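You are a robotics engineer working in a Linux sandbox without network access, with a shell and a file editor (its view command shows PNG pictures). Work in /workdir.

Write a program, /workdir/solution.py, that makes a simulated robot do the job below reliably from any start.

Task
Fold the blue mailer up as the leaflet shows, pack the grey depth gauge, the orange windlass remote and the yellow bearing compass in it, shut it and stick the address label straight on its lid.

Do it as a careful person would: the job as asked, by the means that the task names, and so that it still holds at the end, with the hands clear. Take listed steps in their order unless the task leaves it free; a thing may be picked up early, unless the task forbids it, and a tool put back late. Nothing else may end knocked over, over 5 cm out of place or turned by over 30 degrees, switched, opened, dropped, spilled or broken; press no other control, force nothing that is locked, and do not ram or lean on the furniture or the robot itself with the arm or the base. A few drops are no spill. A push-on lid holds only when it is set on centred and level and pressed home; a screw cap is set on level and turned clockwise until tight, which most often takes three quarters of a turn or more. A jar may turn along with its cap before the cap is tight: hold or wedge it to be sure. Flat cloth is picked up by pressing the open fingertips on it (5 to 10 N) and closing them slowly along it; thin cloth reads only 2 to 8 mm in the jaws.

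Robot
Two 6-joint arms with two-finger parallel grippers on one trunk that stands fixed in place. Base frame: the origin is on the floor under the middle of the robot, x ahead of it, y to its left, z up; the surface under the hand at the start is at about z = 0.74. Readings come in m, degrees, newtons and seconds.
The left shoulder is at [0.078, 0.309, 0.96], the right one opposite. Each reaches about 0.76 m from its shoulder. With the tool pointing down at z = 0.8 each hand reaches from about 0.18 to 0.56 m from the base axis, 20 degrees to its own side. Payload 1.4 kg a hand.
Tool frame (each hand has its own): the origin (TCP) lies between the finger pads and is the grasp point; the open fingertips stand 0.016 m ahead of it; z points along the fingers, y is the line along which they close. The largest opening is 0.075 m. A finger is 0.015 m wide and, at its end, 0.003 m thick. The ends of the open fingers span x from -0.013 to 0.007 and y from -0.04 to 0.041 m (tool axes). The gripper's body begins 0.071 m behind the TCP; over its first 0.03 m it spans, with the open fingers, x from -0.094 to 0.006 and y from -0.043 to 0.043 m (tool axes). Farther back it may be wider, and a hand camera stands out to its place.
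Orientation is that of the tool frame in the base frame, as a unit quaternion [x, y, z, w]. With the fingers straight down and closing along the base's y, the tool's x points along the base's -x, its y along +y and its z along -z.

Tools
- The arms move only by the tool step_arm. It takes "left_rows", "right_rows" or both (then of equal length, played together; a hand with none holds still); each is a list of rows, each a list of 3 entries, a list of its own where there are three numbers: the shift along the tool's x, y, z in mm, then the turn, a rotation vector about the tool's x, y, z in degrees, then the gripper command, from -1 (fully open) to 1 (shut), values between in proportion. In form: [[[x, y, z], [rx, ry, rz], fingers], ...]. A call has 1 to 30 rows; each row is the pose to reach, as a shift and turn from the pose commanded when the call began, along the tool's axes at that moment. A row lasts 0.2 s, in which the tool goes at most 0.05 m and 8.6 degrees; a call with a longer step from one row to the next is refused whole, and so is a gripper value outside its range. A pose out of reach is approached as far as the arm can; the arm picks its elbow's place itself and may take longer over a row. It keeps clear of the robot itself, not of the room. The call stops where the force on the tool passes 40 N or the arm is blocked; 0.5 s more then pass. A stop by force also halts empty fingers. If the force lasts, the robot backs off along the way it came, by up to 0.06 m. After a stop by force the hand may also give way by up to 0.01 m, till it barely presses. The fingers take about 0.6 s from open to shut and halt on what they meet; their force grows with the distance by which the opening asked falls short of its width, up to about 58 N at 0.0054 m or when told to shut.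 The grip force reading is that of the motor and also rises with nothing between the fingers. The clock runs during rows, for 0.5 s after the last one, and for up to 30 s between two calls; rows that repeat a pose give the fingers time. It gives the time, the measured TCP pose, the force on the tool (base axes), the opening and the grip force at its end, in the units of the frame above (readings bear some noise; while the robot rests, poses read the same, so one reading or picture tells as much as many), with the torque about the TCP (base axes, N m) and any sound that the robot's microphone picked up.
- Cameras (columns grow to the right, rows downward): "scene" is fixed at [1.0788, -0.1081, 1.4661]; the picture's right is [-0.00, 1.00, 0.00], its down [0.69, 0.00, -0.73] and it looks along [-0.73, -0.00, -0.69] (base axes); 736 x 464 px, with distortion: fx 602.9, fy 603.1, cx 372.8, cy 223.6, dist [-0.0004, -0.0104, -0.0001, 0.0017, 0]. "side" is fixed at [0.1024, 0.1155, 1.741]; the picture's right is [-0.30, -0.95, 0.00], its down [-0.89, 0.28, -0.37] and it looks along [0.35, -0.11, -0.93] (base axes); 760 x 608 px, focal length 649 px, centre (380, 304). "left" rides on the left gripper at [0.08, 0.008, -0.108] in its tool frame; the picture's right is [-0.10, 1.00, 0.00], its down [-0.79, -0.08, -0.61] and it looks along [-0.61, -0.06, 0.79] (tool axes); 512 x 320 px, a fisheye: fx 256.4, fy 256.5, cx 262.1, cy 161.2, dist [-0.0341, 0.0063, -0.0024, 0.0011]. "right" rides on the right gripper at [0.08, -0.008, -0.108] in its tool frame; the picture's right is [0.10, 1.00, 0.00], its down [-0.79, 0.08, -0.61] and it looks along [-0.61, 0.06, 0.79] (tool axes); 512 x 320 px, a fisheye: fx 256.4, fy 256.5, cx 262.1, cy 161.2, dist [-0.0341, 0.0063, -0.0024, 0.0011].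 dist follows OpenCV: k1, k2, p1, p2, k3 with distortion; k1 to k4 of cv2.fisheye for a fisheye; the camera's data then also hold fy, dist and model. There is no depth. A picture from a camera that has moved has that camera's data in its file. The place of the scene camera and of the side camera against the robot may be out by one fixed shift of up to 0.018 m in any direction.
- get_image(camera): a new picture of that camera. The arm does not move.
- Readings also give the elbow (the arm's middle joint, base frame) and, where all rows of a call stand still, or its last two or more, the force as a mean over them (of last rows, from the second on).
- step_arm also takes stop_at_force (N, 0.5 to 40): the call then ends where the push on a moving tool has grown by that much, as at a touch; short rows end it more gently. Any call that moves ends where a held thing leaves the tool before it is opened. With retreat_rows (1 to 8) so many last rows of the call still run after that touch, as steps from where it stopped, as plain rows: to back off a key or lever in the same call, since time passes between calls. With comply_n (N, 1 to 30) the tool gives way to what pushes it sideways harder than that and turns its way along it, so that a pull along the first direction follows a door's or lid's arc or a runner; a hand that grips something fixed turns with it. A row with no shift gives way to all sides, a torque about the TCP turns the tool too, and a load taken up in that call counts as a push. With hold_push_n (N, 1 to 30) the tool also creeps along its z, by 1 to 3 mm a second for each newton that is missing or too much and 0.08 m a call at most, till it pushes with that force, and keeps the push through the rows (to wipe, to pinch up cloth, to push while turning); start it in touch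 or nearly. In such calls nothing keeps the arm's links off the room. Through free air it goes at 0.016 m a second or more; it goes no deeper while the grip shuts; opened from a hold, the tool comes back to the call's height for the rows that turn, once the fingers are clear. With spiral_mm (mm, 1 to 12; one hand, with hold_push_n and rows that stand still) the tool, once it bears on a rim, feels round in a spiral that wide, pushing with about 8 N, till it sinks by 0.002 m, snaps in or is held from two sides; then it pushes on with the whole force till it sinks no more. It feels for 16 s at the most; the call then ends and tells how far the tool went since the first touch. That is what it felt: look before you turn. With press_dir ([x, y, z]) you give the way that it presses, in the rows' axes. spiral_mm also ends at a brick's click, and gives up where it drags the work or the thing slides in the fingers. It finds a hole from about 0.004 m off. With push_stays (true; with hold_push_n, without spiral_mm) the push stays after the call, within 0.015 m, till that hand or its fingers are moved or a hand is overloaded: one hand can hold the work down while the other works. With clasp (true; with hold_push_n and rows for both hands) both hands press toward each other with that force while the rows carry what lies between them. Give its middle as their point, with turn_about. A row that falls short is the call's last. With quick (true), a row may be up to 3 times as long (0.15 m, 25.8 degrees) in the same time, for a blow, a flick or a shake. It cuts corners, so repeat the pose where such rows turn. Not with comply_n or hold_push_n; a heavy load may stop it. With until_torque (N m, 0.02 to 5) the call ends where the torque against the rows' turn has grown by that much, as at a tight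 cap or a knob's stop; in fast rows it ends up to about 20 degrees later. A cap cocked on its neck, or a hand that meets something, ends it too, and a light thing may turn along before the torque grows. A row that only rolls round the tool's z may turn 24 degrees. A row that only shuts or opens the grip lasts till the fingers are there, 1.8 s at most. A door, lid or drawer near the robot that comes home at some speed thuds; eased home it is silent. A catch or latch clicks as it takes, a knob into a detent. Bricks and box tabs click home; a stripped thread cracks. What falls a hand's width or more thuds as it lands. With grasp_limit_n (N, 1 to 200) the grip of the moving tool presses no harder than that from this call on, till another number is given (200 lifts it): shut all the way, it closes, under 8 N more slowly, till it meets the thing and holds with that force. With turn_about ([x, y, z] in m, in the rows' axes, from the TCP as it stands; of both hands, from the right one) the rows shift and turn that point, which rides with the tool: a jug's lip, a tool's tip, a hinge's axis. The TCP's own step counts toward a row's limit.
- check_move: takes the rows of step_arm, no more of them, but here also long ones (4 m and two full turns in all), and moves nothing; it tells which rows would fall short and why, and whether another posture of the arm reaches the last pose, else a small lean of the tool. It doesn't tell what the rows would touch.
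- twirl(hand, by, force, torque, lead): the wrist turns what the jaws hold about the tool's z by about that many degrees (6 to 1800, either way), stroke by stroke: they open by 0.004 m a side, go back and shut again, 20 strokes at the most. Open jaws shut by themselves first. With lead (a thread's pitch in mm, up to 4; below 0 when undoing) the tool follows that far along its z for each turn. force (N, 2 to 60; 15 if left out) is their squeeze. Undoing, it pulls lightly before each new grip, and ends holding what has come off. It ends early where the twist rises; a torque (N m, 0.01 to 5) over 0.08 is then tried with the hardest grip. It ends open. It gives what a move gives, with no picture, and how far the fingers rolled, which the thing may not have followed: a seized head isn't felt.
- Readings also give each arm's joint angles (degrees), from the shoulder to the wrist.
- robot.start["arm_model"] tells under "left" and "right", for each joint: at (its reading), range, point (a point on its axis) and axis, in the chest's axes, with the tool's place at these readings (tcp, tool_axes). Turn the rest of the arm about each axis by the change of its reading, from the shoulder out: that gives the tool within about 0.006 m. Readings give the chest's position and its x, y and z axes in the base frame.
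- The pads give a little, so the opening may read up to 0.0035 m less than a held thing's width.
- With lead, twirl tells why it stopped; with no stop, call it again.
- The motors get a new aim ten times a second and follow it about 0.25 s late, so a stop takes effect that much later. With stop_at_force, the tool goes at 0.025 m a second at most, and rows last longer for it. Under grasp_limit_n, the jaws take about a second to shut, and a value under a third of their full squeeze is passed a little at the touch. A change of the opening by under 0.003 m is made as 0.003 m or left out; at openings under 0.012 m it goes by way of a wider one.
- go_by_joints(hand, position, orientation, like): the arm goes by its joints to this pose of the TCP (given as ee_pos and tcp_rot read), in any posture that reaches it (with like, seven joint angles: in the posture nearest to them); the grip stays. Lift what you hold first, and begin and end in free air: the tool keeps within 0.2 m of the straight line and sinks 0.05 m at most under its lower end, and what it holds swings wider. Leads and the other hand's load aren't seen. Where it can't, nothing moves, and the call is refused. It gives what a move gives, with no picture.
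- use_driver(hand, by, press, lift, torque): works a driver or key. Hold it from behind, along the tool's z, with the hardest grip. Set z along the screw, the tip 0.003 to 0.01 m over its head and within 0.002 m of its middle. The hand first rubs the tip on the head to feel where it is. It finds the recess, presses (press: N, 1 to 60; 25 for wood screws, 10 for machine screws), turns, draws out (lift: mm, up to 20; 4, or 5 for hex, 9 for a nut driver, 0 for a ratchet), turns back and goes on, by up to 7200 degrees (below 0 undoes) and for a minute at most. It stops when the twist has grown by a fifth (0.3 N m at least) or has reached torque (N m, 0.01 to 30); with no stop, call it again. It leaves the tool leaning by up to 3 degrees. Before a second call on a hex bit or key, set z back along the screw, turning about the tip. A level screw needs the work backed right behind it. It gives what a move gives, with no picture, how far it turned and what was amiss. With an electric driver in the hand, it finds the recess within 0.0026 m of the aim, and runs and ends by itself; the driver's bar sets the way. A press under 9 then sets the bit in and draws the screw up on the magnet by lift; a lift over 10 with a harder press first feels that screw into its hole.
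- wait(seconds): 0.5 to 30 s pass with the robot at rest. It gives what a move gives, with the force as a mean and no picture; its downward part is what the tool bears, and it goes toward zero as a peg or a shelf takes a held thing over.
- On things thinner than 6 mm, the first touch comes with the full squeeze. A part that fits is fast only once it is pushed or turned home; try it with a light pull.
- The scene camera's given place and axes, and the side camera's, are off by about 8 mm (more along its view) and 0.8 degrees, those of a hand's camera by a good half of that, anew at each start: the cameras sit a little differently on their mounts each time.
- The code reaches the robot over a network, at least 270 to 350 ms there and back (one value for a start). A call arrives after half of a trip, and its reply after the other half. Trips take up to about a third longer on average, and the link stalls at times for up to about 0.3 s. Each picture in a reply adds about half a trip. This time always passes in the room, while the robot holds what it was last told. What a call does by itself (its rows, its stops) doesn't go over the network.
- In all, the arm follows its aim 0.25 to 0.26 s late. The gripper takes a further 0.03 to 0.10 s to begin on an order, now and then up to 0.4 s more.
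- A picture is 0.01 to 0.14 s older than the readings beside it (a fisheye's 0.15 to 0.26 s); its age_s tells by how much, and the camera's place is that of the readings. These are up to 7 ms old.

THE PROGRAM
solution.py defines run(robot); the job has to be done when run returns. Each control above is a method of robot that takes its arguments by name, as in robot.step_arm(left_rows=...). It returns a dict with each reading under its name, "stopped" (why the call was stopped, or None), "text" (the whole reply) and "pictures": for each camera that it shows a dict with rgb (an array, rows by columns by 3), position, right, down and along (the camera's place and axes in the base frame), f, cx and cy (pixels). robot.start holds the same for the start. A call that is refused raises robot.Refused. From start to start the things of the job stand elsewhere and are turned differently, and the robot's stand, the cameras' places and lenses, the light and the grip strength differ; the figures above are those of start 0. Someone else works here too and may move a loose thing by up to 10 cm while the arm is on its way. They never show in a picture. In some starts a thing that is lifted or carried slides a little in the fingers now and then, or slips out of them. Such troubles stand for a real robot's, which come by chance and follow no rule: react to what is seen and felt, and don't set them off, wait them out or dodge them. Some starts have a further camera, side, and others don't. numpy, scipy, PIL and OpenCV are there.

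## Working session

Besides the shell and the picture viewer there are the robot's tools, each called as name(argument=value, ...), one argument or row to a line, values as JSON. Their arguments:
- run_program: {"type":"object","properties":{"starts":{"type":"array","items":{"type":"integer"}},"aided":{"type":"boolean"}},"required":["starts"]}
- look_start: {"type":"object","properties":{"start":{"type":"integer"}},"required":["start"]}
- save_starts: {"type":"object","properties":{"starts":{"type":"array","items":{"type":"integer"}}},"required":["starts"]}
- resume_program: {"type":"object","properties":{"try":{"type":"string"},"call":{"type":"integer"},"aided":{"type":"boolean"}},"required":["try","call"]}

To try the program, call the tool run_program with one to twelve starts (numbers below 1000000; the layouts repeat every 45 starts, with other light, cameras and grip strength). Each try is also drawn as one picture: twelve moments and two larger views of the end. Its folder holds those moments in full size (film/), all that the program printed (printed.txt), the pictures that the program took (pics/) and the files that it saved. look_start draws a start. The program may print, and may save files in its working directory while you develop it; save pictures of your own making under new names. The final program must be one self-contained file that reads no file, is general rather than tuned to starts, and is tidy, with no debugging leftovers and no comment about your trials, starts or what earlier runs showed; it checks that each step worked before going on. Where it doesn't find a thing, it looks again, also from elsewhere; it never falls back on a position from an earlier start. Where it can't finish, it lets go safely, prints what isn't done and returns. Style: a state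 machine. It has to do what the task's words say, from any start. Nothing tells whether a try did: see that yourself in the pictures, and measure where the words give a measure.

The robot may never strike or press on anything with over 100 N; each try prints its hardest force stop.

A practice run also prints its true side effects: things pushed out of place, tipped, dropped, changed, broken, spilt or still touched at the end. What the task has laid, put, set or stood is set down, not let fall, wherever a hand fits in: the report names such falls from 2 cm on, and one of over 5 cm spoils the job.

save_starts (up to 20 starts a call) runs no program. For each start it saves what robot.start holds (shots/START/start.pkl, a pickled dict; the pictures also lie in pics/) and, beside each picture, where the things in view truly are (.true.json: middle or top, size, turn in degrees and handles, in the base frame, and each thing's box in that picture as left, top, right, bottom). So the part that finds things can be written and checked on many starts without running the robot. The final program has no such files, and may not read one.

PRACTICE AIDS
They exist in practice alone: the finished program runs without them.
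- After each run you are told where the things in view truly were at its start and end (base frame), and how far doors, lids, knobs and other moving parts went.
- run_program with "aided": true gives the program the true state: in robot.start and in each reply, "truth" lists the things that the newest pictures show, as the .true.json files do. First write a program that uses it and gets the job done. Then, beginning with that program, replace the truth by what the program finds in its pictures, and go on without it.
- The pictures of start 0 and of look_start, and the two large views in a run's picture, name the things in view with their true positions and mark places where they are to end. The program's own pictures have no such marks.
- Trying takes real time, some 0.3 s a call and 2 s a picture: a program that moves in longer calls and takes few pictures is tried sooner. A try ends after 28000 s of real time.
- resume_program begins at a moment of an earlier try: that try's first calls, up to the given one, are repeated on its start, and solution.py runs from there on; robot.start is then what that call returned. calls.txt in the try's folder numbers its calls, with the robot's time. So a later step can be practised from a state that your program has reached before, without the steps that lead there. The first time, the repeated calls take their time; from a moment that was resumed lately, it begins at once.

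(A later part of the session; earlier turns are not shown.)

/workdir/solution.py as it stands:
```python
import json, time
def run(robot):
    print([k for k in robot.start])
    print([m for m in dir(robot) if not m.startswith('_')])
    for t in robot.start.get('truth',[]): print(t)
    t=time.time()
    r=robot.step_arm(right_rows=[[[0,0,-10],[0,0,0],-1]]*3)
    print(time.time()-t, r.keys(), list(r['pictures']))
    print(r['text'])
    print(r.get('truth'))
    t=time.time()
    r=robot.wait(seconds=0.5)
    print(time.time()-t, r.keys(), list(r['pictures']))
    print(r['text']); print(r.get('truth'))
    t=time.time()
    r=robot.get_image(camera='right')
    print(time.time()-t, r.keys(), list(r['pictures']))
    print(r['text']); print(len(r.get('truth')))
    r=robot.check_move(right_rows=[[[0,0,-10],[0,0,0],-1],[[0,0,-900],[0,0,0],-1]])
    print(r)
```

```bash
cd /workdir; python3 - <<'E'
import importlib
for m in ['mujoco','matplotlib','numba','sklearn','skimage','torch','shapely']:
    try: importlib.import_module(m); print(m,'yes')
    except Exception as e: print(m,'no')
E
mkdir -p dev; cat > dev/util.py <<'E'
import json,glob,pickle,os
import numpy as np, cv2
from scipy.spatial.transform import Rotation as Rot
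np.set_printoptions(precision=4,suppress=True,linewidth=200)
def truth(i):
    T={}
    for f in glob.glob(f'/workdir/shots/{i}/pics/*.true.json'):
        for t in json.load(open(f))['things']: T[t['name']]=t
    return T
def start(i): return pickle.load(open(f'/workdir/shots/{i}/start.pkl','rb'))
def loadpic(path):
    d=json.load(open(path[:-4]+'.json'))
    d={k:(np.array(v) if isinstance(v,list) else v) for k,v in d.items()}
    d['rgb']=cv2.imread(path)[:,:,::-1].copy()
    return d
def save(name,rgb): cv2.imwrite('/workdir/v/'+name+'.png',np.ascontiguousarray(rgb[:,:,::-1]) if rgb.ndim==3 else rgb)
def gam(im,g=0.6): return (255*(im/255.)**g).astype(np.uint8)
def proj(c,P):
    R=np.array([c['right'],c['down'],c['along']]); X=(np.asarray(P)-c['position'])@R.T
    fx=c['f']; fy=c.get('fy',fx); d=c.get('dist')
    if c.get('model')=='fisheye':
        r=np.hypot(X[...,0],X[...,1])+1e-12; t=np.arctan2(r,X[...,2]); t2=t*t
        s=t*(1+t2*(d[0]+t2*(d[1]+t2*(d[2]+t2*d[3]))))/r
        x,y=X[...,0]*s,X[...,1]*s
    else:
        x,y=X[...,0]/X[...,2],X[...,1]/X[...,2]
        if d is not None:
            r2=x*x+y*y; k=1+r2*(d[0]+r2*(d[1]+r2*d[4]))
            x,y=x*k+2*d[2]*x*y+d[3]*(r2+2*x*x), y*k+d[2]*(r2+2*y*y)+2*d[3]*x*y
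    return np.stack([fx*x+c['cx'],fy*y+c['cy']],-1)
E
cd dev; python3 - <<'E'
from util import *
out=[]
for i in (3,14):
    d=start(i); m=truth(i)['blue mailer']; a=np.radians(m['yaw']+90)
    U,V=np.meshgrid(np.arange(0.34,-0.16,-0.0006),np.arange(0.28,-0.28,-0.0006),indexing='ij')
    P=np.stack([m['centre'][0]+U*np.cos(a)-V*np.sin(a),m['centre'][1]+U*np.sin(a)+V*np.cos(a),0*U+0.743],-1)
    c=d['pictures']['scene']; px=proj(c,P).astype(np.float32)
    out.append(cv2.remap(c['rgb'],px[...,0],px[...,1],cv2.INTER_CUBIC))
save('rect',np.hstack(out))
E
```

```text
mujoco yes
matplotlib no
numba no
sklearn no
skimage no
torch no
shapely no
```

View /workdir/v/rect.png

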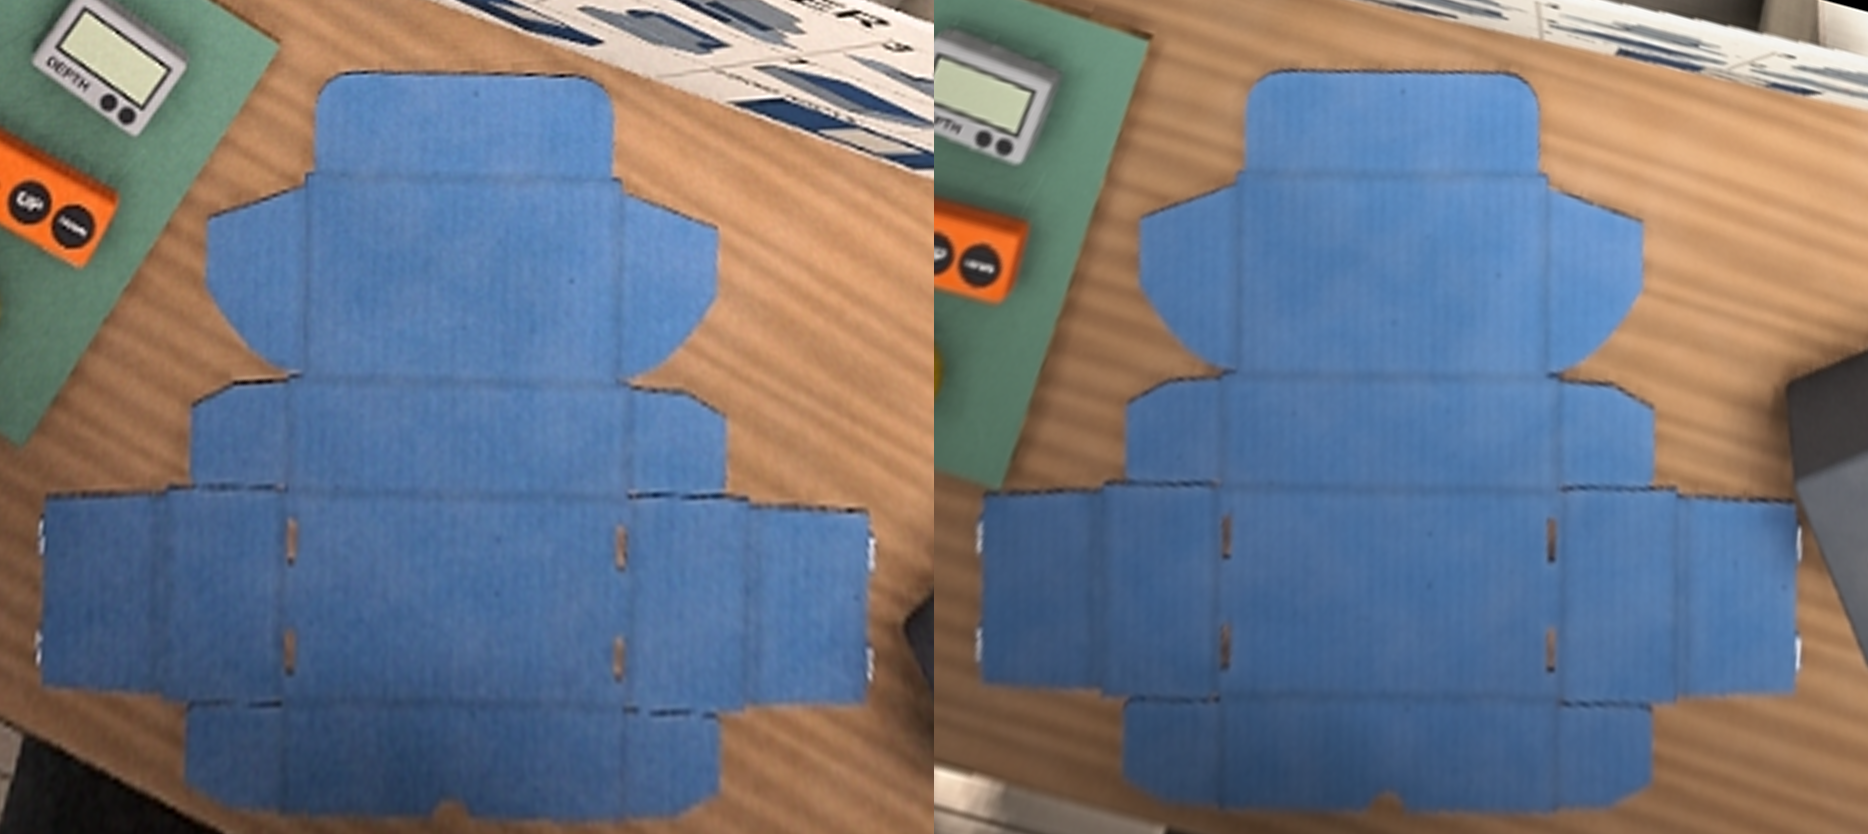

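```bash
cd /workdir/dev; cat > avg.py <<'E'
from util import *
S=0.0005
U,V=np.meshgrid(np.arange(0.33,-0.15,-S),np.arange(0.27,-0.27,-S),indexing='ij')
def blue(im):
    f=im.astype(np.float32)+5; return (f[...,2]-f[...,0])/(f[...,2]+f[...,0])
ims=[]
for i in range(48):
    d=start(i); m=truth(i)['blue mailer']; a=np.radians(m['yaw']+90)
    P=np.stack([m['centre'][0]+U*np.cos(a)-V*np.sin(a),m['centre'][1]+U*np.sin(a)+V*np.cos(a),0*U+0.742],-1)
    for cn in ('scene','side'):
        c=d['pictures'][cn]; px=proj(c,P).astype(np.float32)
        im=cv2.remap(c['rgb'],px[...,0],px[...,1],cv2.INTER_CUBIC)
        ar=(blue(im)>0.15).sum()*S*S
        ims.append((ar,i,cn,im))
print(sorted([round(a[0],4) for a in ims]))
ref=[a for a in ims if a[1]==14 and a[2]=='scene'][0][3]
cl=lambda im:np.clip(blue(im),-0.1,0.15)
good=[]
for ar,i,cn,im in ims:
    if not 0.118<ar<0.135: continue
    H=np.eye(3,dtype=np.float32)
    try:
        for s in (12,4,1.5):
            cc,H=cv2.findTransformECC(cv2.GaussianBlur(cl(ref),(0,0),s)[::2,::2],cv2.GaussianBlur(cl(im),(0,0),s)[::2,::2],H,cv2.MOTION_HOMOGRAPHY,(3,30,1e-5),None,1)
    except cv2.error: continue
    D=np.diag([2,2,1.]);H=D@H@np.linalg.inv(D)
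    if cc>0.96: good.append((H,im)); print(i,cn,round(cc,3),end='; ')
Hm=np.mean([H/H[2,2] for H,_ in good],0)
st=[cv2.warpPerspective(im,H@np.linalg.inv(Hm),im.shape[1::-1],flags=cv2.INTER_CUBIC|cv2.WARP_INVERSE_MAP) for H,im in good]
av=np.mean(st,0).astype(np.uint8); save('avg',av)
E
python3 avg.py
```

```text
[np.float64(0.0779), np.float64(0.0828), np.float64(0.0867), np.float64(0.087), np.float64(0.0931), np.float64(0.0933), np.float64(0.0944), np.float64(0.0967), np.float64(0.0974), np.float64(0.1004), np.float64(0.102), np.float64(0.1034), np.float64(0.1045), np.float64(0.1054), np.float64(0.1069), np.float64(0.1071), np.float64(0.1089), np.float64(0.109), np.float64(0.1099), np.float64(0.1125), np.float64(0.1144), np.float64(0.117), np.float64(0.1174), np.float64(0.118), np.float64(0.1181), np.float64(0.1184), np.float64(0.1185), np.float64(0.119), np.float64(0.119), np.float64(0.12), np.float64(0.1202), np.float64(0.1206), np.float64(0.1223), np.float64(0.1237), np.float64(0.1239), np.float64(0.1242), np.float64(0.1243), np.float64(0.1247), np.float64(0.1265), np.float64(0.1282), np.float64(0.1302), np.float64(0.1306), np.float64(0.1315), np.float64(0.1321), np.float64(0.1327), np.float64(0.1328), np.float64(0.1345), np.float64(0.1349), np.float64(0.1351), np.float64(0.1357), np.float64(0.1367), np.float64(0.1367), np.float64(0.137), np.float64(0.1371), np.float64(0.1373), np.float64(0.1373), np.float64(0.1377), np.float64(0.138), np.float64(0.1381), np.float64(0.1382), np.float64(0.1383), np.float64(0.1388), np.float64(0.1391), np.float64(0.1391), np.float64(0.1393), np.float64(0.1395), np.float64(0.1397), np.float64(0.1397), np.float64(0.1404), np.float64(0.1406), np.float64(0.1409), np.float64(0.1412), np.float64(0.1416), np.float64(0.1418), np.float64(0.142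), np.float64(0.1424), np.float64(0.1428), np.float64(0.1431), np.float64(0.1432), np.float64(0.1433), np.float64(0.1434), np.float64(0.1435), np.float64(0.1437), np.float64(0.1447), np.float64(0.1449), np.float64(0.1453), np.float64(0.1462), np.float64(0.1464), np.float64(0.1472), np.float64(0.1473), np.float64(0.1474), np.float64(0.1479), np.float64(0.1486), np.float64(0.1496), np.float64(0.1512), np.float64(0.1649)]
numpy/_core/fromnumeric.py:3860: RuntimeWarning: Mean of empty slice.
  return _methods._mean(a, axis=axis, dtype=dtype,
numpy/_core/_methods.py:144: RuntimeWarning: invalid value encountered in scalar divide
  ret = ret.dtype.type(ret / rcount)
/workdir/dev/avg.py:30: RuntimeWarning: invalid value encountered in cast
  av=np.mean(st,0).astype(np.uint8); save('avg',av)
Traceback (most recent call last):
  File "/workdir/dev/avg.py", line 30, in <module>
    av=np.mean(st,0).astype(np.uint8); save('avg',av)
                                       ~~~~^^^^^^^^^^
  File "/workdir/dev/util.py", line 16, in save
    def save(name,rgb): cv2.imwrite('/workdir/v/'+name+'.png',np.ascontiguousarray(rgb[:,:,::-1]) if rgb.ndim==3 else rgb)
                        ~~~~~~~~~~~^^^^^^^^^^^^^^^^^^^^^^^^^^^^^^^^^^^^^^^^^^^^^^^^^^^^^^^^^^^^^^^^^^^^^^^^^^^^^^^^^^^^^^^
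cv2.error: OpenCV(4.12.0) :-1: error: (-5:Bad argument) in function 'imwrite'
> Overload resolution failed:
>  - img is not a numpy array, neither a scalar
>  - Expected Ptr<cv::UMat> for argument 'img'
```

View /workdir/v/avg.png

```text
The path /workdir/v/avg.png does not exist. Please provide a valid path.
```

```bash
cd /workdir/dev; sed -i 's/^print(sorted.*//; s/0.118<ar<0.135/0.135<ar<0.148/; s/cc>0.96/cc>0.93/' avg.py; python3 avg.py 2>&1 | tail -3
```

```text
3 scene 0.939; 4 side 0.944; 7 scene 0.947; 8 scene 0.953; 10 scene 0.95; 10 side 0.952; 11 scene 0.944; 13 scene 0.949; 13 side 0.949; 14 scene 1.0; 15 scene 0.938; 18 scene 0.932; 20 side 0.933; 21 scene 0.931; 23 scene 0.934; 30 scene 0.937; 31 scene 0.945; 33 scene 0.935; 37 scene 0.938; 
```

View /workdir/v/avg.png

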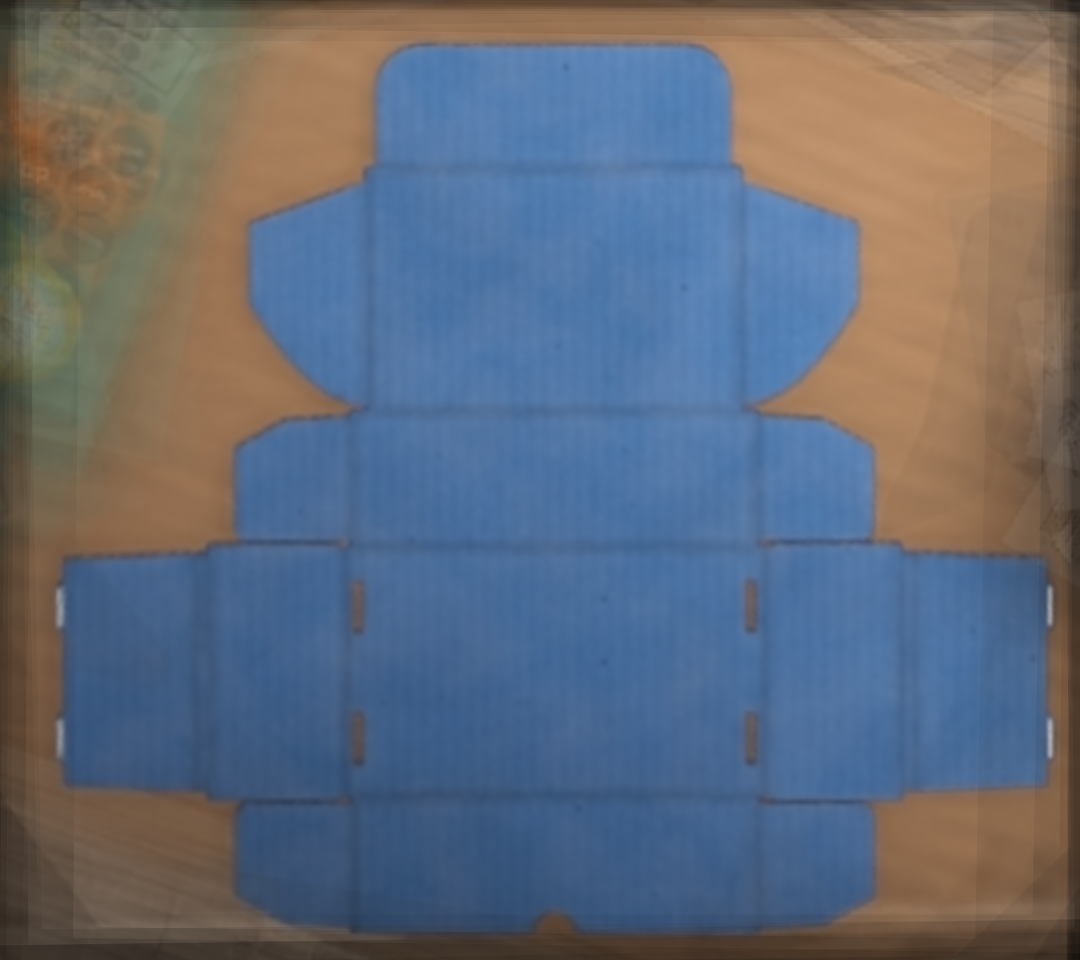

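```bash
cd /workdir/dev; cat > k0.py <<'E'
from util import *
for s in (0,1,2,3):
  d=start(s)
  for h in ('left','right'):
    m=d['arm_model'][h]; P=np.array(m['point']);A=np.array(m['axis']);q=np.radians(m['at'])
    T=np.eye(4);T[:3,:3]=np.array(m['tool_axes']).T;T[:3,3]=m['tcp']
    # undo the joints to the home posture
    home=np.radians([0,0,0,90,0,90,0])
    def rot(p,a,t):
        M=np.eye(4)
        if np.linalg.norm(a)<.5: return M
        M[:3,:3]=Rot.from_rotvec(a/np.linalg.norm(a)*t).as_matrix();M[:3,3]=p-M[:3,:3]@p;return M
    M=np.eye(4);out=[]
    for i in range(7):
        out.append(np.r_[M[:3,:3]@P[i]+M[:3,3],M[:3,:3]@A[i]])
        M=M@rot(P[i],A[i],home[i]-q[i])
    if s<2: print(h);print(np.array(out));print(M@T)
E
python3 k0.py
```

```text
left
[[ 0.06    0.3    -0.0409  0.      0.     -1.    ]
 [ 0.0799  0.3     0.      0.0001  1.      0.    ]
 [ 0.0799  0.3     0.      0.      0.      0.    ]
 [ 0.0801  0.3     0.264   0.0001  1.      0.    ]
 [ 0.325   0.3     0.324   0.0001  1.      0.    ]
 [ 0.3989  0.3     0.3636 -0.0001  0.      1.    ]
 [ 0.4343  0.3     0.324  -1.      0.0002 -0.    ]]
[[ 0.      0.0002  1.      0.5653]
 [ 0.      1.     -0.0002  0.2999]
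 [-1.      0.      0.      0.28  ]
 [ 0.      0.      0.      1.    ]]
right
[[ 0.06   -0.3    -0.0409  0.      0.      1.    ]
 [ 0.08   -0.3     0.     -0.0001  1.      0.    ]
 [ 0.08   -0.3     0.      0.      0.      0.    ]
 [ 0.08   -0.3     0.264  -0.0001  1.      0.    ]
 [ 0.325  -0.3     0.324  -0.0001  1.      0.    ]
 [ 0.3989 -0.3     0.3636  0.0001  0.     -1.    ]
 [ 0.4343 -0.3     0.324   1.      0.0001  0.    ]]
[[ 0.     -0.0001  1.      0.5652]
 [ 0.      1.0001  0.0001 -0.2999]
 [-1.     -0.      0.      0.2801]
 [ 0.      0.      0.      1.    ]]
left
[[ 0.06    0.3    -0.0409  0.      0.     -1.    ]
 [ 0.08    0.2999  0.      0.      1.      0.    ]
 [ 0.08    0.2999  0.      0.      0.      0.    ]
 [ 0.0799  0.3     0.264   0.      1.     -0.    ]
 [ 0.325   0.3     0.324   0.      1.      0.    ]
 [ 0.3989  0.3     0.3635 -0.0001  0.      1.    ]
 [ 0.4343  0.3     0.3241 -1.      0.     -0.0001]]
[[ 0.0001  0.      1.      0.5653]
 [-0.      1.     -0.      0.2999]
 [-1.     -0.      0.0001  0.28  ]
 [ 0.      0.      0.      1.    ]]
right
[[ 0.06   -0.3    -0.0409  0.      0.      1.    ]
 [ 0.0799 -0.3     0.     -0.0001  1.      0.    ]
 [ 0.0799 -0.3     0.      0.      0.      0.    ]
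 [ 0.08   -0.3     0.264  -0.0001  1.     -0.    ]
 [ 0.325  -0.2999  0.324  -0.0001  1.     -0.    ]
 [ 0.399  -0.2999  0.3635 -0.     -0.     -1.    ]
 [ 0.4343 -0.2999  0.324   1.      0.0001  0.    ]]
[[ 0.     -0.0001  1.      0.5653]
 [ 0.      1.      0.0001 -0.3   ]
 [-1.      0.      0.      0.28  ]
 [ 0.      0.      0.      1.    ]]
```

```bash
cd /workdir/dev; cat > p10_base.py <<'E'
import math

import cv2
import numpy as np
from scipy.spatial.transform import Rotation


# ---------------------------------------------------------------- rigid motions

def unit(v):
    v = np.asarray(v, float)
    return v / np.linalg.norm(v)


def turn(axis, degrees):
    """Rotation matrix about an axis."""
    return cv2.Rodrigues(unit(axis) * math.radians(degrees))[0]


def frame(rotation=np.eye(3), position=(0, 0, 0)):
    m = np.eye(4)
    m[:3, :3] = rotation
    m[:3, 3] = position
    return m


def shift(x, y, z):
    return frame(position=(x, y, z))


def inverse(m):
    return frame(m[:3, :3].T, -m[:3, :3].T @ m[:3, 3])


def carry(m, points):
    """The points, moved by the frame m."""
    return np.asarray(points, float) @ m[:3, :3].T + m[:3, 3]


def hinge(point, axis, degrees):
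    """A turn about the line through a point."""
    r = turn(axis, degrees)
    return frame(r, np.asarray(point, float) - r @ np.asarray(point, float))


def rotvec(rotation):
    return Rotation.from_matrix(rotation).as_rotvec()


def small_motion(six):
    """Frame from a shift and a rotation vector."""
    return frame(cv2.Rodrigues(np.asarray(six[3:6], float))[0], six[:3])


def blend(a, b, t):
    r = a[:3, :3] @ cv2.Rodrigues(rotvec(a[:3, :3].T @ b[:3, :3]) * t)[0]
    return frame(r, a[:3, 3] + t * (b[:3, 3] - a[:3, 3]))


def apart(a, b):
    """Distance (m) and angle (degrees) between two frames."""
    return (float(np.linalg.norm(a[:3, 3] - b[:3, 3])),
            math.degrees(np.linalg.norm(rotvec(a[:3, :3].T @ b[:3, :3]))))


X, Y, Z = np.eye(3)

# ---------------------------------------------------------------- the arms

SIDE = {'left': 1, 'right': -1}
UPPER_ARM, FOREARM, WRIST = 0.264, (0.245, 0.06), 0.074
TOOL = frame([[0, 0, 1], [0, 1, 0], [-1, 0, 0]], (0.1663, 0, -0.044))
JOINT_AXES = (Z, Y, Y, Y, Z, X)
JOINT_LOW = np.array([-148, -88, -88, -88, -88, -118.0])
JOINT_HIGH = np.array([148, 118, 85, 88, 88, 118.0])
OPEN = 0.075


def joints_of(hand, reading):
    """The six angles about JOINT_AXES, from the seven that the robot reads."""
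    q, s = reading[hand + '_joint angles'], SIDE[hand]
    return np.array([-s * q[0], q[1], q[3] - 90, q[4], s * (q[5] - 90), -s * q[6]])


def joint_reading(hand, q):
    s = SIDE[hand]
    return [float(v) for v in (-s * q[0], q[1], 0, q[2] + 90, q[3], s * q[4] + 90, -s * q[5])]


def chain(hand, q):
    """Frames after each joint, and last that of the tool."""
    links = ((0.06, 0.3 * SIDE[hand], 0.96), (0.02, 0, 0), (0, 0, UPPER_ARM),
             (FOREARM[0], 0, FOREARM[1]), (WRIST, 0, 0), (0, 0, 0))
    m, frames = np.eye(4), []
    for link, axis, angle in zip(links, JOINT_AXES, q):
        m = m @ frame(turn(axis, angle), link)
        frames.append(m)
    return frames + [m @ TOOL]


def solve_arm(hand, tool):
    """Joint angles for a tool pose, and how many degrees they keep from the arm's limits."""
    wrist = tool @ inverse(TOOL)
    dx, dy, dz = wrist[:3, 3] - (0.06, 0.3 * SIDE[hand], 0.96)
    yaw = math.atan2(dy, dx)
    r = turn(Z, -math.degrees(yaw)) @ wrist[:3, :3]
    sway = math.asin(max(-1.0, min(1.0, r[1, 0])))
    pitch = math.atan2(-r[2, 0], r[0, 0])
    if pitch < -math.pi / 2:
        pitch += 2 * math.pi
    roll = math.atan2(-r[1, 2], r[1, 1])
    out, up = math.hypot(dx, dy) - 0.02 - WRIST * math.cos(pitch), dz + WRIST * math.sin(pitch)
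    forearm, span = math.hypot(*FOREARM), math.hypot(out, up)
    reach = UPPER_ARM + forearm
    d = max(0.05, min(span, reach - 1e-6))
    lift = math.acos((UPPER_ARM ** 2 + d * d - forearm ** 2) / (2 * UPPER_ARM * d))
    bend = math.acos((UPPER_ARM ** 2 + forearm ** 2 - d * d) / (2 * UPPER_ARM * forearm))
    shoulder = math.atan2(out, up) - lift
    elbow = math.pi / 2 - bend + math.atan2(FOREARM[1], FOREARM[0])
    q = np.degrees([yaw, shoulder, elbow, pitch - shoulder - elbow, sway, roll])
    stretch = (reach - 0.006 - span) * 500
    return q, float(min((q - JOINT_LOW).min(), (JOINT_HIGH - q).min(), stretch))


def pose_of(hand, reading):
    return frame(Rotation.from_quat(reading[hand + '_tcp_rot']).as_matrix(), reading[hand + '_ee_pos'])
E
python3 - <<'E'
from util import *
from p10_base import *
for s in range(4):
    d=start(s)
    for h in SIDE:
        q=joints_of(h,d); T=chain(h,q)[-1]; P=pose_of(h,d)
        c=d['pictures'][h]; C=frame(np.array([c['right'],c['down'],c['along']]).T,c['position'])
        print(apart(T,P), q-solve_arm(h,P)[0], solve_arm(h,P)[1], (inverse(P)@C)[:3,3], np.degrees(rotvec((inverse(P)@C)[:3,:3])), c['f'],c['cx'],c['cy'])
for h in SIDE:
  q=np.array([20,30,-10,40,-30,70.]);print(solve_arm(h,chain(h,q)[-1]))
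E
```

```text
(0.0005334358045272778, 0.06027104595903441) [ 0.0754  0.0709  0.0048 -0.0162  0.0102  0.0759] 12.283756402875426 [ 0.0802  0.0077 -0.1077] [-28.3893 -31.2886  91.7588] 256.4 262.1 161.2
(0.00012158157919624716, 0.06097827549545751) [ 0.0022  0.0302 -0.0313  0.062  -0.0019 -0.0005] 15.561990848163177 [ 0.0802 -0.0087 -0.1081] [-30.5563 -27.6386  81.0797] 256.4 262.1 161.2
(0.0004729599665025532, 0.09317928300474887) [ 0.0361  0.0251  0.0462  0.02   -0.0095  0.0483] 13.320001958732348 [ 0.0803  0.0078 -0.1078] [-28.4725 -31.4616  91.7543] 256.4 262.1 161.2
(0.0004601140642797413, 0.07274168964936215) [ 0.0552  0.0973 -0.0471  0.0032 -0.0469  0.0692] 14.903239197915568 [ 0.0805 -0.0075 -0.1075] [-30.5247 -27.8982  81.1203] 256.4 262.1 161.2
(0.00035582320679057583, 0.1630842124046241) [-0.0326  0.0326  0.0442  0.0102  0.1073 -0.121 ] 10.310216013591557 [ 0.0794  0.0076 -0.108 ] [-28.2898 -31.2473  91.7968] 256.4 262.1 161.2
(0.000522635793822836, 0.12263133234351872) [0.0368 0.044  0.0079 0.0479 0.071  0.0365] 16.247879348595234 [ 0.0792 -0.008  -0.1081] [-30.4069 -27.6571  81.1638] 256.4 262.1 161.2
(0.0003765788927296395, 0.09704559648903445) [-0.0601  0.0245 -0.0243  0.0914  0.0314 -0.0599] 10.891358088530339 [ 0.0804  0.0073 -0.108 ] [-28.5341 -31.2501  91.7051] 256.4 262.1 161.2
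(0.0003992913391598755, 0.16353234147322626) [ 0.0096 -0.13    0.1353 -0.1262  0.1102  0.0104] 14.573806084026089 [ 0.0809 -0.0086 -0.1079] [-30.7298 -27.6315  81.0413] 256.4 262.1 161.2
(array([ 20.,  30., -10.,  40., -30.,  70.]), 38.91242147295667)
(array([ 20.,  30., -10.,  40., -30.,  70.]), 38.91242147295667)
```

```bash
cd /workdir/dev; cat > x_rig.py <<'E'
import pickle, time
np.set_printoptions(precision=4,suppress=True,linewidth=200)
def tool_pose(p, yaw=0, lean_x=0, lean_y=0):
    """fingers down; yaw about base z; then lean about the tool's own x / y"""
    R=turn(Z,yaw)@np.diag([-1.,1,-1])@turn(X,lean_x)@turn(Y,lean_y)
    return frame(R,p)
class Rig:
    def __init__(s,robot):
        s.robot=robot; s.r=robot.start; s.log=[]
        s.cmd={h:pose_of(h,s.r) for h in SIDE}; s.op={h:s.r[h+'_opening'] for h in SIDE}
    def pose(s,h): return pose_of(h,s.r)
    def play(s,paths,**kw):
        n=max(len(p) for p in paths.values())
        paths={h:p+[p[-1]]*(n-len(p)) for h,p in paths.items()}
        for k in range(0,n,30):
            a={}
            for h,p in paths.items():
                inv=inverse(s.cmd[h]); rows=[]
                for T,o in p[k:k+30]:
                    D=inv@T; rows.append([(D[:3,3]*1000).tolist(),np.degrees(rotvec(D[:3,:3])).tolist(),float(np.clip(1-2*o/OPEN,-1,1))])
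                a[h+'_rows']=rows
            s.r=s.robot.step_arm(**a,**kw)
            for h,p in paths.items(): s.cmd[h],s.op[h]=p[k:k+30][-1]
            if s.r['stopped'] or 'short' in s.r['text']:
                print('STOP',s.r['stopped'],[l for l in s.r['text'].split('\n') if not l.startswith(('left_','right_','chest','time'))])
            if s.r['stopped']:
                for h in paths: s.cmd[h]=s.pose(h)
                return False
        return True
    def path(s,h,targets,v=0.03,w=7,op=None):
        out=[];A=s.cmd[h];o=s.op[h] if op is None else op
        for B in targets if isinstance(targets,list) else [targets]:
            d,a=apart(A,B); n=max(1,int(math.ceil(max(d/v,a/w))))
            out+=[(blend(A,B,(i+1)/n),o) for i in range(n)]; A=B
        return out
    def go(s,h,targets,v=0.03,w=7,op=None,**kw): return s.play({h:s.path(h,targets,v,w,op)},**kw)
    def pic(s,cam,tag=''):
        r=s.robot.get_image(camera=cam); p=r['pictures'][cam]
        s.log.append(dict(tag=tag,cam=cam,pic=p,r={k:v for k,v in s.r.items() if k!='pictures'},truth=r.get('truth'),cmd=dict(s.cmd)))
        return p
    def dump(s): pickle.dump(s.log,open('log.pkl','wb'))
    def show(s,h,tag=''):
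        P=s.pose(h); e=(P[:3,3]-s.cmd[h][:3,3])*1000
        print(tag,h,'t',s.r['time'],'pos',P[:3,3],'err mm',e.round(1),'deg',np.degrees(rotvec(P[:3,:3]@s.cmd[h][:3,:3].T)).round(1),'F',s.r[h+'_ft_force'],'op',s.r[h+'_opening'],s.r[h+'_grasp_force'])
    def angles(s,tag=''):
        T=s.r.get('truth') or []
        print(tag,'  '.join((t['name'].replace('blue mailer ','')+' %.0f'%t['now']) if 'now' in t else '%s %s %s'%(t['centre'],t['yaw'],t['tilt']) for t in T if 'now' in t or t['name']=='blue mailer'))
def mailer_frame(truth):
    m=[t for t in truth if t['name']=='blue mailer'][0]
    return frame(turn(Z,m['yaw']+90),(m['centre'][0],m['centre'][1],0.74))
E
cat > e1.py <<'E'
def run(robot):
    import os; print(os.getcwd())
    g=Rig(robot); M=mailer_frame(robot.start['truth']); rng=np.random.default_rng(1)
    t0=time.time()
    for h in ('right','left'):
        o='left' if h=='right' else 'right'; s=SIDE[h]
        g.go(o,tool_pose((0.3,-s*0.38,0.97)))
        n=0
        while n<14:
            p=carry(M,(rng.uniform(-.1,.12),s*rng.uniform(-.05,.2),rng.uniform(.07,.17)))
            T=tool_pose(p,-s*rng.uniform(-20,100),rng.uniform(-35,35),rng.uniform(-30,30))
            if min(solve_arm(h,blend(g.cmd[h],T,t))[1] for t in (.25,.5,.75,1))<3: continue
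            n+=1
            g.go(h,T,op=[0.075,0.04,0][n%3]); g.r=robot.wait(seconds=0.5); g.show(h); g.pic(h)
            if n%3==0: g.pic('scene')
        g.go(h,tool_pose((0.3,s*0.38,0.97)),op=0.075)
    g.dump()
E
cat > mk.sh <<'E'
#!/bin/bash
cd /workdir/dev; cat "$@" > ../solution.py; python3 -m py_compile ../solution.py; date
E
chmod +x mk.sh; ./mk.sh p10_base.py x_rig.py e1.py
```

```text
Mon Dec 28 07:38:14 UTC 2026
```

run_program(
  starts=[14],
  aided=true,
)

```text
start 14: the program ran to its end; ended at 130 s after 96 calls; force stops 0; side effects: none; picture: runs/005_start14/film.png
truly, at the start (base frame, m): blue mailer middle [0.394, -0.033, 0.741], turned -76.0 degrees; grey depth gauge middle [0.628, 0.269, 0.758], turned -97.0 degrees; blue mailer inside top [0.397, -0.032, 0.743], turned -76.0 degrees; orange windlass remote middle [0.538, 0.275, 0.758], turned -90.0 degrees; yellow bearing compass middle [0.454, 0.281, 0.758], turned -94.0 degrees; address label middle [0.533, -0.335, 0.815], turned -53.0 degrees; blue mailer front wall middle [0.302, -0.057, 0.741], turned to 0.0 degrees (shut 90.0, open 0.0); blue mailer right front ear middle [0.334, -0.18, 0.741], turned to -0.0 degrees (shut 90.0, open 0.0); blue mailer right outer wall middle [0.427, -0.166, 0.741], turned to 0.0 degrees (shut 90.0, open 0.0); blue mailer right wall top middle [0.436, -0.202, 0.741], turned to 0.0 degrees (shut 90.0, open 0.0); blue mailer right inner wall middle [0.445, -0.237, 0.741], turned to 0.0 degrees (shut 90.0, open 0.0); blue mailer left front ear middle [0.271, 0.067, 0.741], turned to -0.0 degrees (shut 90.0, open 0.0); blue mailer right back ear middle [0.516, -0.134, 0.741], turned to 0.0 degrees (shut 90.0, open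 0.0); blue mailer back wall middle [0.486, -0.01, 0.741], turned to -0.0 degrees (shut 90.0, open 0.0); blue mailer left outer wall middle [0.36, 0.099, 0.741], turned to 0.0 degrees (shut 90.0, open 0.0); blue mailer left wall top middle [0.351, 0.135, 0.741], turned to 0.0 degrees (shut 90.0, open 0.0)
truly, at the end (base frame, m): blue mailer middle [0.394, -0.033, 0.741], turned -76.0 degrees; grey depth gauge middle [0.628, 0.269, 0.758], turned -97.0 degrees; blue mailer inside top [0.397, -0.032, 0.743], turned -76.0 degrees; orange windlass remote middle [0.538, 0.275, 0.758], turned -90.0 degrees; yellow bearing compass middle [0.454, 0.281, 0.758], turned -94.0 degrees; address label middle [0.533, -0.335, 0.815], turned -53.0 degrees; blue mailer right front ear middle [0.334, -0.18, 0.741], turned to -0.0 degrees (shut 90.0, open 0.0); blue mailer right inner wall middle [0.445, -0.237, 0.741], turned to 0.0 degrees (shut 90.0, open 0.0); blue mailer left inner wall middle [0.342, 0.17, 0.741], turned to 0.0 degrees (shut 90.0, open 0.0); blue mailer right wall top middle [0.436, -0.202, 0.741], turned to 0.0 degrees (shut 90.0, open 0.0); blue mailer left wall top middle [0.351, 0.135, 0.741], turned to 0.0 degrees (shut 90.0, open 0.0); label feeder middle [0.563, -0.313, 0.777], turned -53.0 degrees; blue mailer right outer wall middle [0.427, -0.166, 0.741], turned to 0.0 degrees (shut 90.0, open 0.0); instrument board middle [0.543, 0.275, 0.744], turned -94.0 degrees; blue mailer left outer wall middle [0.36, 0.099, 0.741], turned to 0.0 degrees (shut 90.0, open 0.0); blue mailer left back ear middle [0.453, 0.113, 0.741], turned to 0.0 degrees (shut 90.0, open 0.0)
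truly, parts that move: blue mailer front wall turns from 90 (shut) to 0 (open) degrees: 0 at the start, 0 to 0 on the way, 0 at the end; blue mailer right front ear turns from 90 (shut) to 0 (open) degrees: -0 at the start, -0 to -0 on the way, -0 at the end; blue mailer right outer wall turns from 90 (shut) to 0 (open) degrees: 0 at the start, 0 to 0 on the way, 0 at the end; blue mailer right wall top turns from 90 (shut) to 0 (open) degrees: 0 at the start, 0 to 0 on the way, 0 at the end; blue mailer right inner wall turns from 90 (shut) to 0 (open) degrees: 0 at the start, 0 to 0 on the way, 0 at the end; blue mailer left front ear turns from 90 (shut) to 0 (open) degrees: -0 at the start, -0 to -0 on the way, -0 at the end; blue mailer right back ear turns from 90 (shut) to 0 (open) degrees: 0 at the start, 0 to 0 on the way, 0 at the end; blue mailer back wall turns from 90 (shut) to 0 (open) degrees: -0 at the start, -0 to -0 on the way, -0 at the end
 0.0
 right t 37.0 pos [ 0.4429 -0.0165  0.8453] err mm [-0.4 -1.3 -4.3] deg [-0.4  0.1  0.1] F [-0.4, 1.1, 0.4] op 0.0 45.4
 right t 42.2 pos [ 0.3452 -0.1578  0.8472] err mm [-0.6 -1.2 -0.8] deg [-0.   0.6 -0.4] F [0.2, -0.6, 0.0] op 0.0749 0.1
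 right t 46.6 pos [ 0.5078 -0.1162  0.8936] err mm [-0.4 -0.3  2.6] deg [ 0.2 -0.4  0.2] F [-1.5, 0.2, -0.7] op 0.0399 0.0
 right t 49.7 pos [ 0.46   -0.1815  0.8807] err mm [-0.9 -0.4 -1.9] deg [-0.5  0.2 -0.4] F [0.6, 0.3, 0.0] op 0.0 45.2
 right t 53.7 pos [ 0.3225 -0.0526  0.8405] err mm [ 1.9 -0.5  2.1] deg [-0.1 -0.3 -0. ] F [0.1, 0.6, 0.3] op 0.0749 0.0
 right t 57.8 pos [ 0.4607 -0.0939  0.8206] err mm [-1.6 -0.6  2.9] deg [-0.1 -0.2 -0.3] F [0.1, -0.1, -0.4] op 0.0399 0.1
 right t 61.6 pos [ 0.4399 -0.1714  0.8385] err mm [-0.5  0.8 -1. ] deg [-0.1  0.2  0.2] F [0.4, 0.1, 0.0] op 0.0 45.0
 left t 71.1 pos [0.4905 0.0447 0.8428] err mm [-0.3  1.6  3.3] deg [-0.6 -0.3  0.4] F [-1.1, 1.2, -0.4] op 0.0399 0.2
 left t 75.6 pos [0.2933 0.1447 0.8849] err mm [ 1.1 -0.  -0.9] deg [ 0.4  0.2 -0.4] F [0.6, -0.3, 0.2] op 0.0 45.2
 left t 79.2 pos [0.3624 0.0378 0.8144] err mm [2.4 1.  2.7] deg [ 0.  -0.3  0.3] F [0.2, 0.3, 0.2] op 0.0745 0.0
 left t 84.6 pos [0.4415 0.0438 0.8277] err mm [-0.5  2.3 -3.2] deg [-0.1  0.5  0.4] F [1.2, -0.4, 0.5] op 0.0395 0.1
 left t 89.3 pos [0.3404 0.0968 0.8132] err mm [-0.1 -1.3  0.6] deg [ 0.2 -0.4 -0.2] F [-0.4, 1.0, -0.4] op 0.0 44.7
 left t 93.1 pos [ 0.3253 -0.0437  0.87  ] err mm [2.4 1.2 3.8] deg [-0.2 -0.6 -0.1] F [-0.4, 1.1, 0.7] op 0.0749 0.1
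 left t 97.7 pos [0.4475 0.1172 0.8678] err mm [-1.1 -0.6 -2.4] deg [0.4 0.5 0.1] F [1.3, -0.1, -0.3] op 0.0399 0.0
 left t 102.3 pos [0.2677 0.1326 0.8636] err mm [ 0.8  0.7 -0.4] deg [0.1 0.1 0.5] F [0.7, -1.3, -1.3] op 0.0 45.6
 left t 105.9 pos [0.3119 0.0261 0.826 ] err mm [ 0.7 -0.2  1.6] deg [-0.2 -0.  -0. ] F [0.0, 0.6, 0.2] op 0.0749 0.0
 left t 109.8 pos [ 0.3118 -0.0121  0.821 ] err mm [-0.7 -0.1  1.6] deg [-0.4 -0.2 -0.2] F [0.2, 1.0, -0.4] op 0.0399 0.1
 left t 113.6 pos [ 0.3649 -0.0678  0.8868] err mm [ 0.2 -1.1  2.7] deg [-0.2 -0.4  0.1] F [-1.1, -0.6, -0.2] op 0.0 45.8
 left t 117.8 pos [0.3587 0.0846 0.8277] err mm [-0.6  1.2  2.1] deg [0.1 0.3 0. ] F [0.5, 0.0, 0.2] op 0.0745 0.2
 left t 122.9 pos [0.3299 0.0062 0.8538] err mm [-0.3 -0.2 -2.5] deg [ 0.1 -0.2  0.2] F [0.5, -0.3, -1.0] op 0.0395 0.1
 left t 126.0 pos [ 0.3158 -0.0035  0.8454] err mm [1.9 1.4 1.5] deg [-0.2 -0.4 -0.2] F [-0.8, 0.6, -0.1] op 0.0 45.7
```

```bash
cd /workdir; ls runs; ls runs/*_start14; cat runs/*_start14/printed.txt
```

```text
004_start0
005_start14
calls.txt
film
film.png
log.pkl
pics
printed.txt
solution.py
/workdir/runs/005_start14
 right t 6.6 pos [ 0.4509 -0.2115  0.8262] err mm [-0.7  0.5  1.8] deg [ 0.2 -0.3 -0.2] F [-0.4, -0.1, 0.1] op 0.0399 0.1
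 right t 10.9 pos [ 0.402  -0.1828  0.8377] err mm [-0.9 -0.4 -2.6] deg [-0.2  0.6  0.2] F [0.1, -0.1, -1.0] op 0.0 45.9
 right t 15.3 pos [ 0.3265 -0.1341  0.8574] err mm [1.2 0.7 1.5] deg [ 0.6 -0.2 -0.2] F [-1.0, -0.6, -0.4] op 0.0749 0.0
 right t 21.5 pos [ 0.3302 -0.0194  0.8942] err mm [-0.4 -1.1 -1.3] deg [-0.1  0.2 -0.4] F [0.0, -0.2, 0.3] op 0.0399 0.0
 right t 24.8 pos [0.3425 0.0033 0.8757] err mm [-1.3 -0.9  1.1] deg [-0.2 -0.3  0.1] F [-1.1, -0.8, -0.4] op 0.0 45.1
 right t 29.4 pos [ 0.5136 -0.18    0.8788] err mm [-1.3 -0.5  2.8] deg [-0.1 -0.4  0.4] F [-0.8, -0.8, 0.0] op 0.0749 0.1
 right t 33.9 pos [0.4693 0.0193 0.8957] err mm [ 3.2 -1.1  3.2] deg [ 0.3 -0.5  0.2] F [-0.3, -1.8, 0.0] op 0.0399 0.0
 right t 37.0 pos [ 0.4429 -0.0165  0.8453] err mm [-0.4 -1.3 -4.3] deg [-0.4  0.1  0.1] F [-0.4, 1.1, 0.4] op 0.0 45.4
 right t 42.2 pos [ 0.3452 -0.1578  0.8472] err mm [-0.6 -1.2 -0.8] deg [-0.   0.6 -0.4] F [0.2, -0.6, 0.0] op 0.0749 0.1
 right t 46.6 pos [ 0.5078 -0.1162  0.8936] err mm [-0.4 -0.3  2.6] deg [ 0.2 -0.4  0.2] F [-1.5, 0.2, -0.7] op 0.0399 0.0
 right t 49.7 pos [ 0.46   -0.1815  0.8807] err mm [-0.9 -0.4 -1.9] deg [-0.5  0.2 -0.4] F [0.6, 0.3, 0.0] op 0.0 45.2
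 right t 53.7 pos [ 0.3225 -0.0526  0.8405] err mm [ 1.9 -0.5  2.1] deg [-0.1 -0.3 -0. ] F [0.1, 0.6, 0.3] op 0.0749 0.0
 right t 57.8 pos [ 0.4607 -0.0939  0.8206] err mm [-1.6 -0.6  2.9] deg [-0.1 -0.2 -0.3] F [0.1, -0.1, -0.4] op 0.0399 0.1
 right t 61.6 pos [ 0.4399 -0.1714  0.8385] err mm [-0.5  0.8 -1. ] deg [-0.1  0.2  0.2] F [0.4, 0.1, 0.0] op 0.0 45.0
 left t 71.1 pos [0.4905 0.0447 0.8428] err mm [-0.3  1.6  3.3] deg [-0.6 -0.3  0.4] F [-1.1, 1.2, -0.4] op 0.0399 0.2
 left t 75.6 pos [0.2933 0.1447 0.8849] err mm [ 1.1 -0.  -0.9] deg [ 0.4  0.2 -0.4] F [0.6, -0.3, 0.2] op 0.0 45.2
 left t 79.2 pos [0.3624 0.0378 0.8144] err mm [2.4 1.  2.7] deg [ 0.  -0.3  0.3] F [0.2, 0.3, 0.2] op 0.0745 0.0
 left t 84.6 pos [0.4415 0.0438 0.8277] err mm [-0.5  2.3 -3.2] deg [-0.1  0.5  0.4] F [1.2, -0.4, 0.5] op 0.0395 0.1
 left t 89.3 pos [0.3404 0.0968 0.8132] err mm [-0.1 -1.3  0.6] deg [ 0.2 -0.4 -0.2] F [-0.4, 1.0, -0.4] op 0.0 44.7
 left t 93.1 pos [ 0.3253 -0.0437  0.87  ] err mm [2.4 1.2 3.8] deg [-0.2 -0.6 -0.1] F [-0.4, 1.1, 0.7] op 0.0749 0.1
 left t 97.7 pos [0.4475 0.1172 0.8678] err mm [-1.1 -0.6 -2.4] deg [0.4 0.5 0.1] F [1.3, -0.1, -0.3] op 0.0399 0.0
 left t 102.3 pos [0.2677 0.1326 0.8636] err mm [ 0.8  0.7 -0.4] deg [0.1 0.1 0.5] F [0.7, -1.3, -1.3] op 0.0 45.6
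 left t 105.9 pos [0.3119 0.0261 0.826 ] err mm [ 0.7 -0.2  1.6] deg [-0.2 -0.  -0. ] F [0.0, 0.6, 0.2] op 0.0749 0.0
 left t 109.8 pos [ 0.3118 -0.0121  0.821 ] err mm [-0.7 -0.1  1.6] deg [-0.4 -0.2 -0.2] F [0.2, 1.0, -0.4] op 0.0399 0.1
 left t 113.6 pos [ 0.3649 -0.0678  0.8868] err mm [ 0.2 -1.1  2.7] deg [-0.2 -0.4  0.1] F [-1.1, -0.6, -0.2] op 0.0 45.8
 left t 117.8 pos [0.3587 0.0846 0.8277] err mm [-0.6  1.2  2.1] deg [0.1 0.3 0. ] F [0.5, 0.0, 0.2] op 0.0745 0.2
 left t 122.9 pos [0.3299 0.0062 0.8538] err mm [-0.3 -0.2 -2.5] deg [ 0.1 -0.2  0.2] F [0.5, -0.3, -1.0] op 0.0395 0.1
 left t 126.0 pos [ 0.3158 -0.0035  0.8454] err mm [1.9 1.4 1.5] deg [-0.2 -0.4 -0.2] F [-0.8, 0.6, -0.1] op 0.0 45.7
```

```bash
cd /workdir/dev; python3 - <<'E'
from util import *
L=pickle.load(open('../runs/005_start14/log.pkl','rb'))
ims=[l['pic']['rgb'] for l in L if l['cam']=='right'][:12]
save('a',gam(np.vstack([np.hstack(ims[j*3:j*3+3]) for j in range(4)]),0.8))
E
```

```text
(no output)
```

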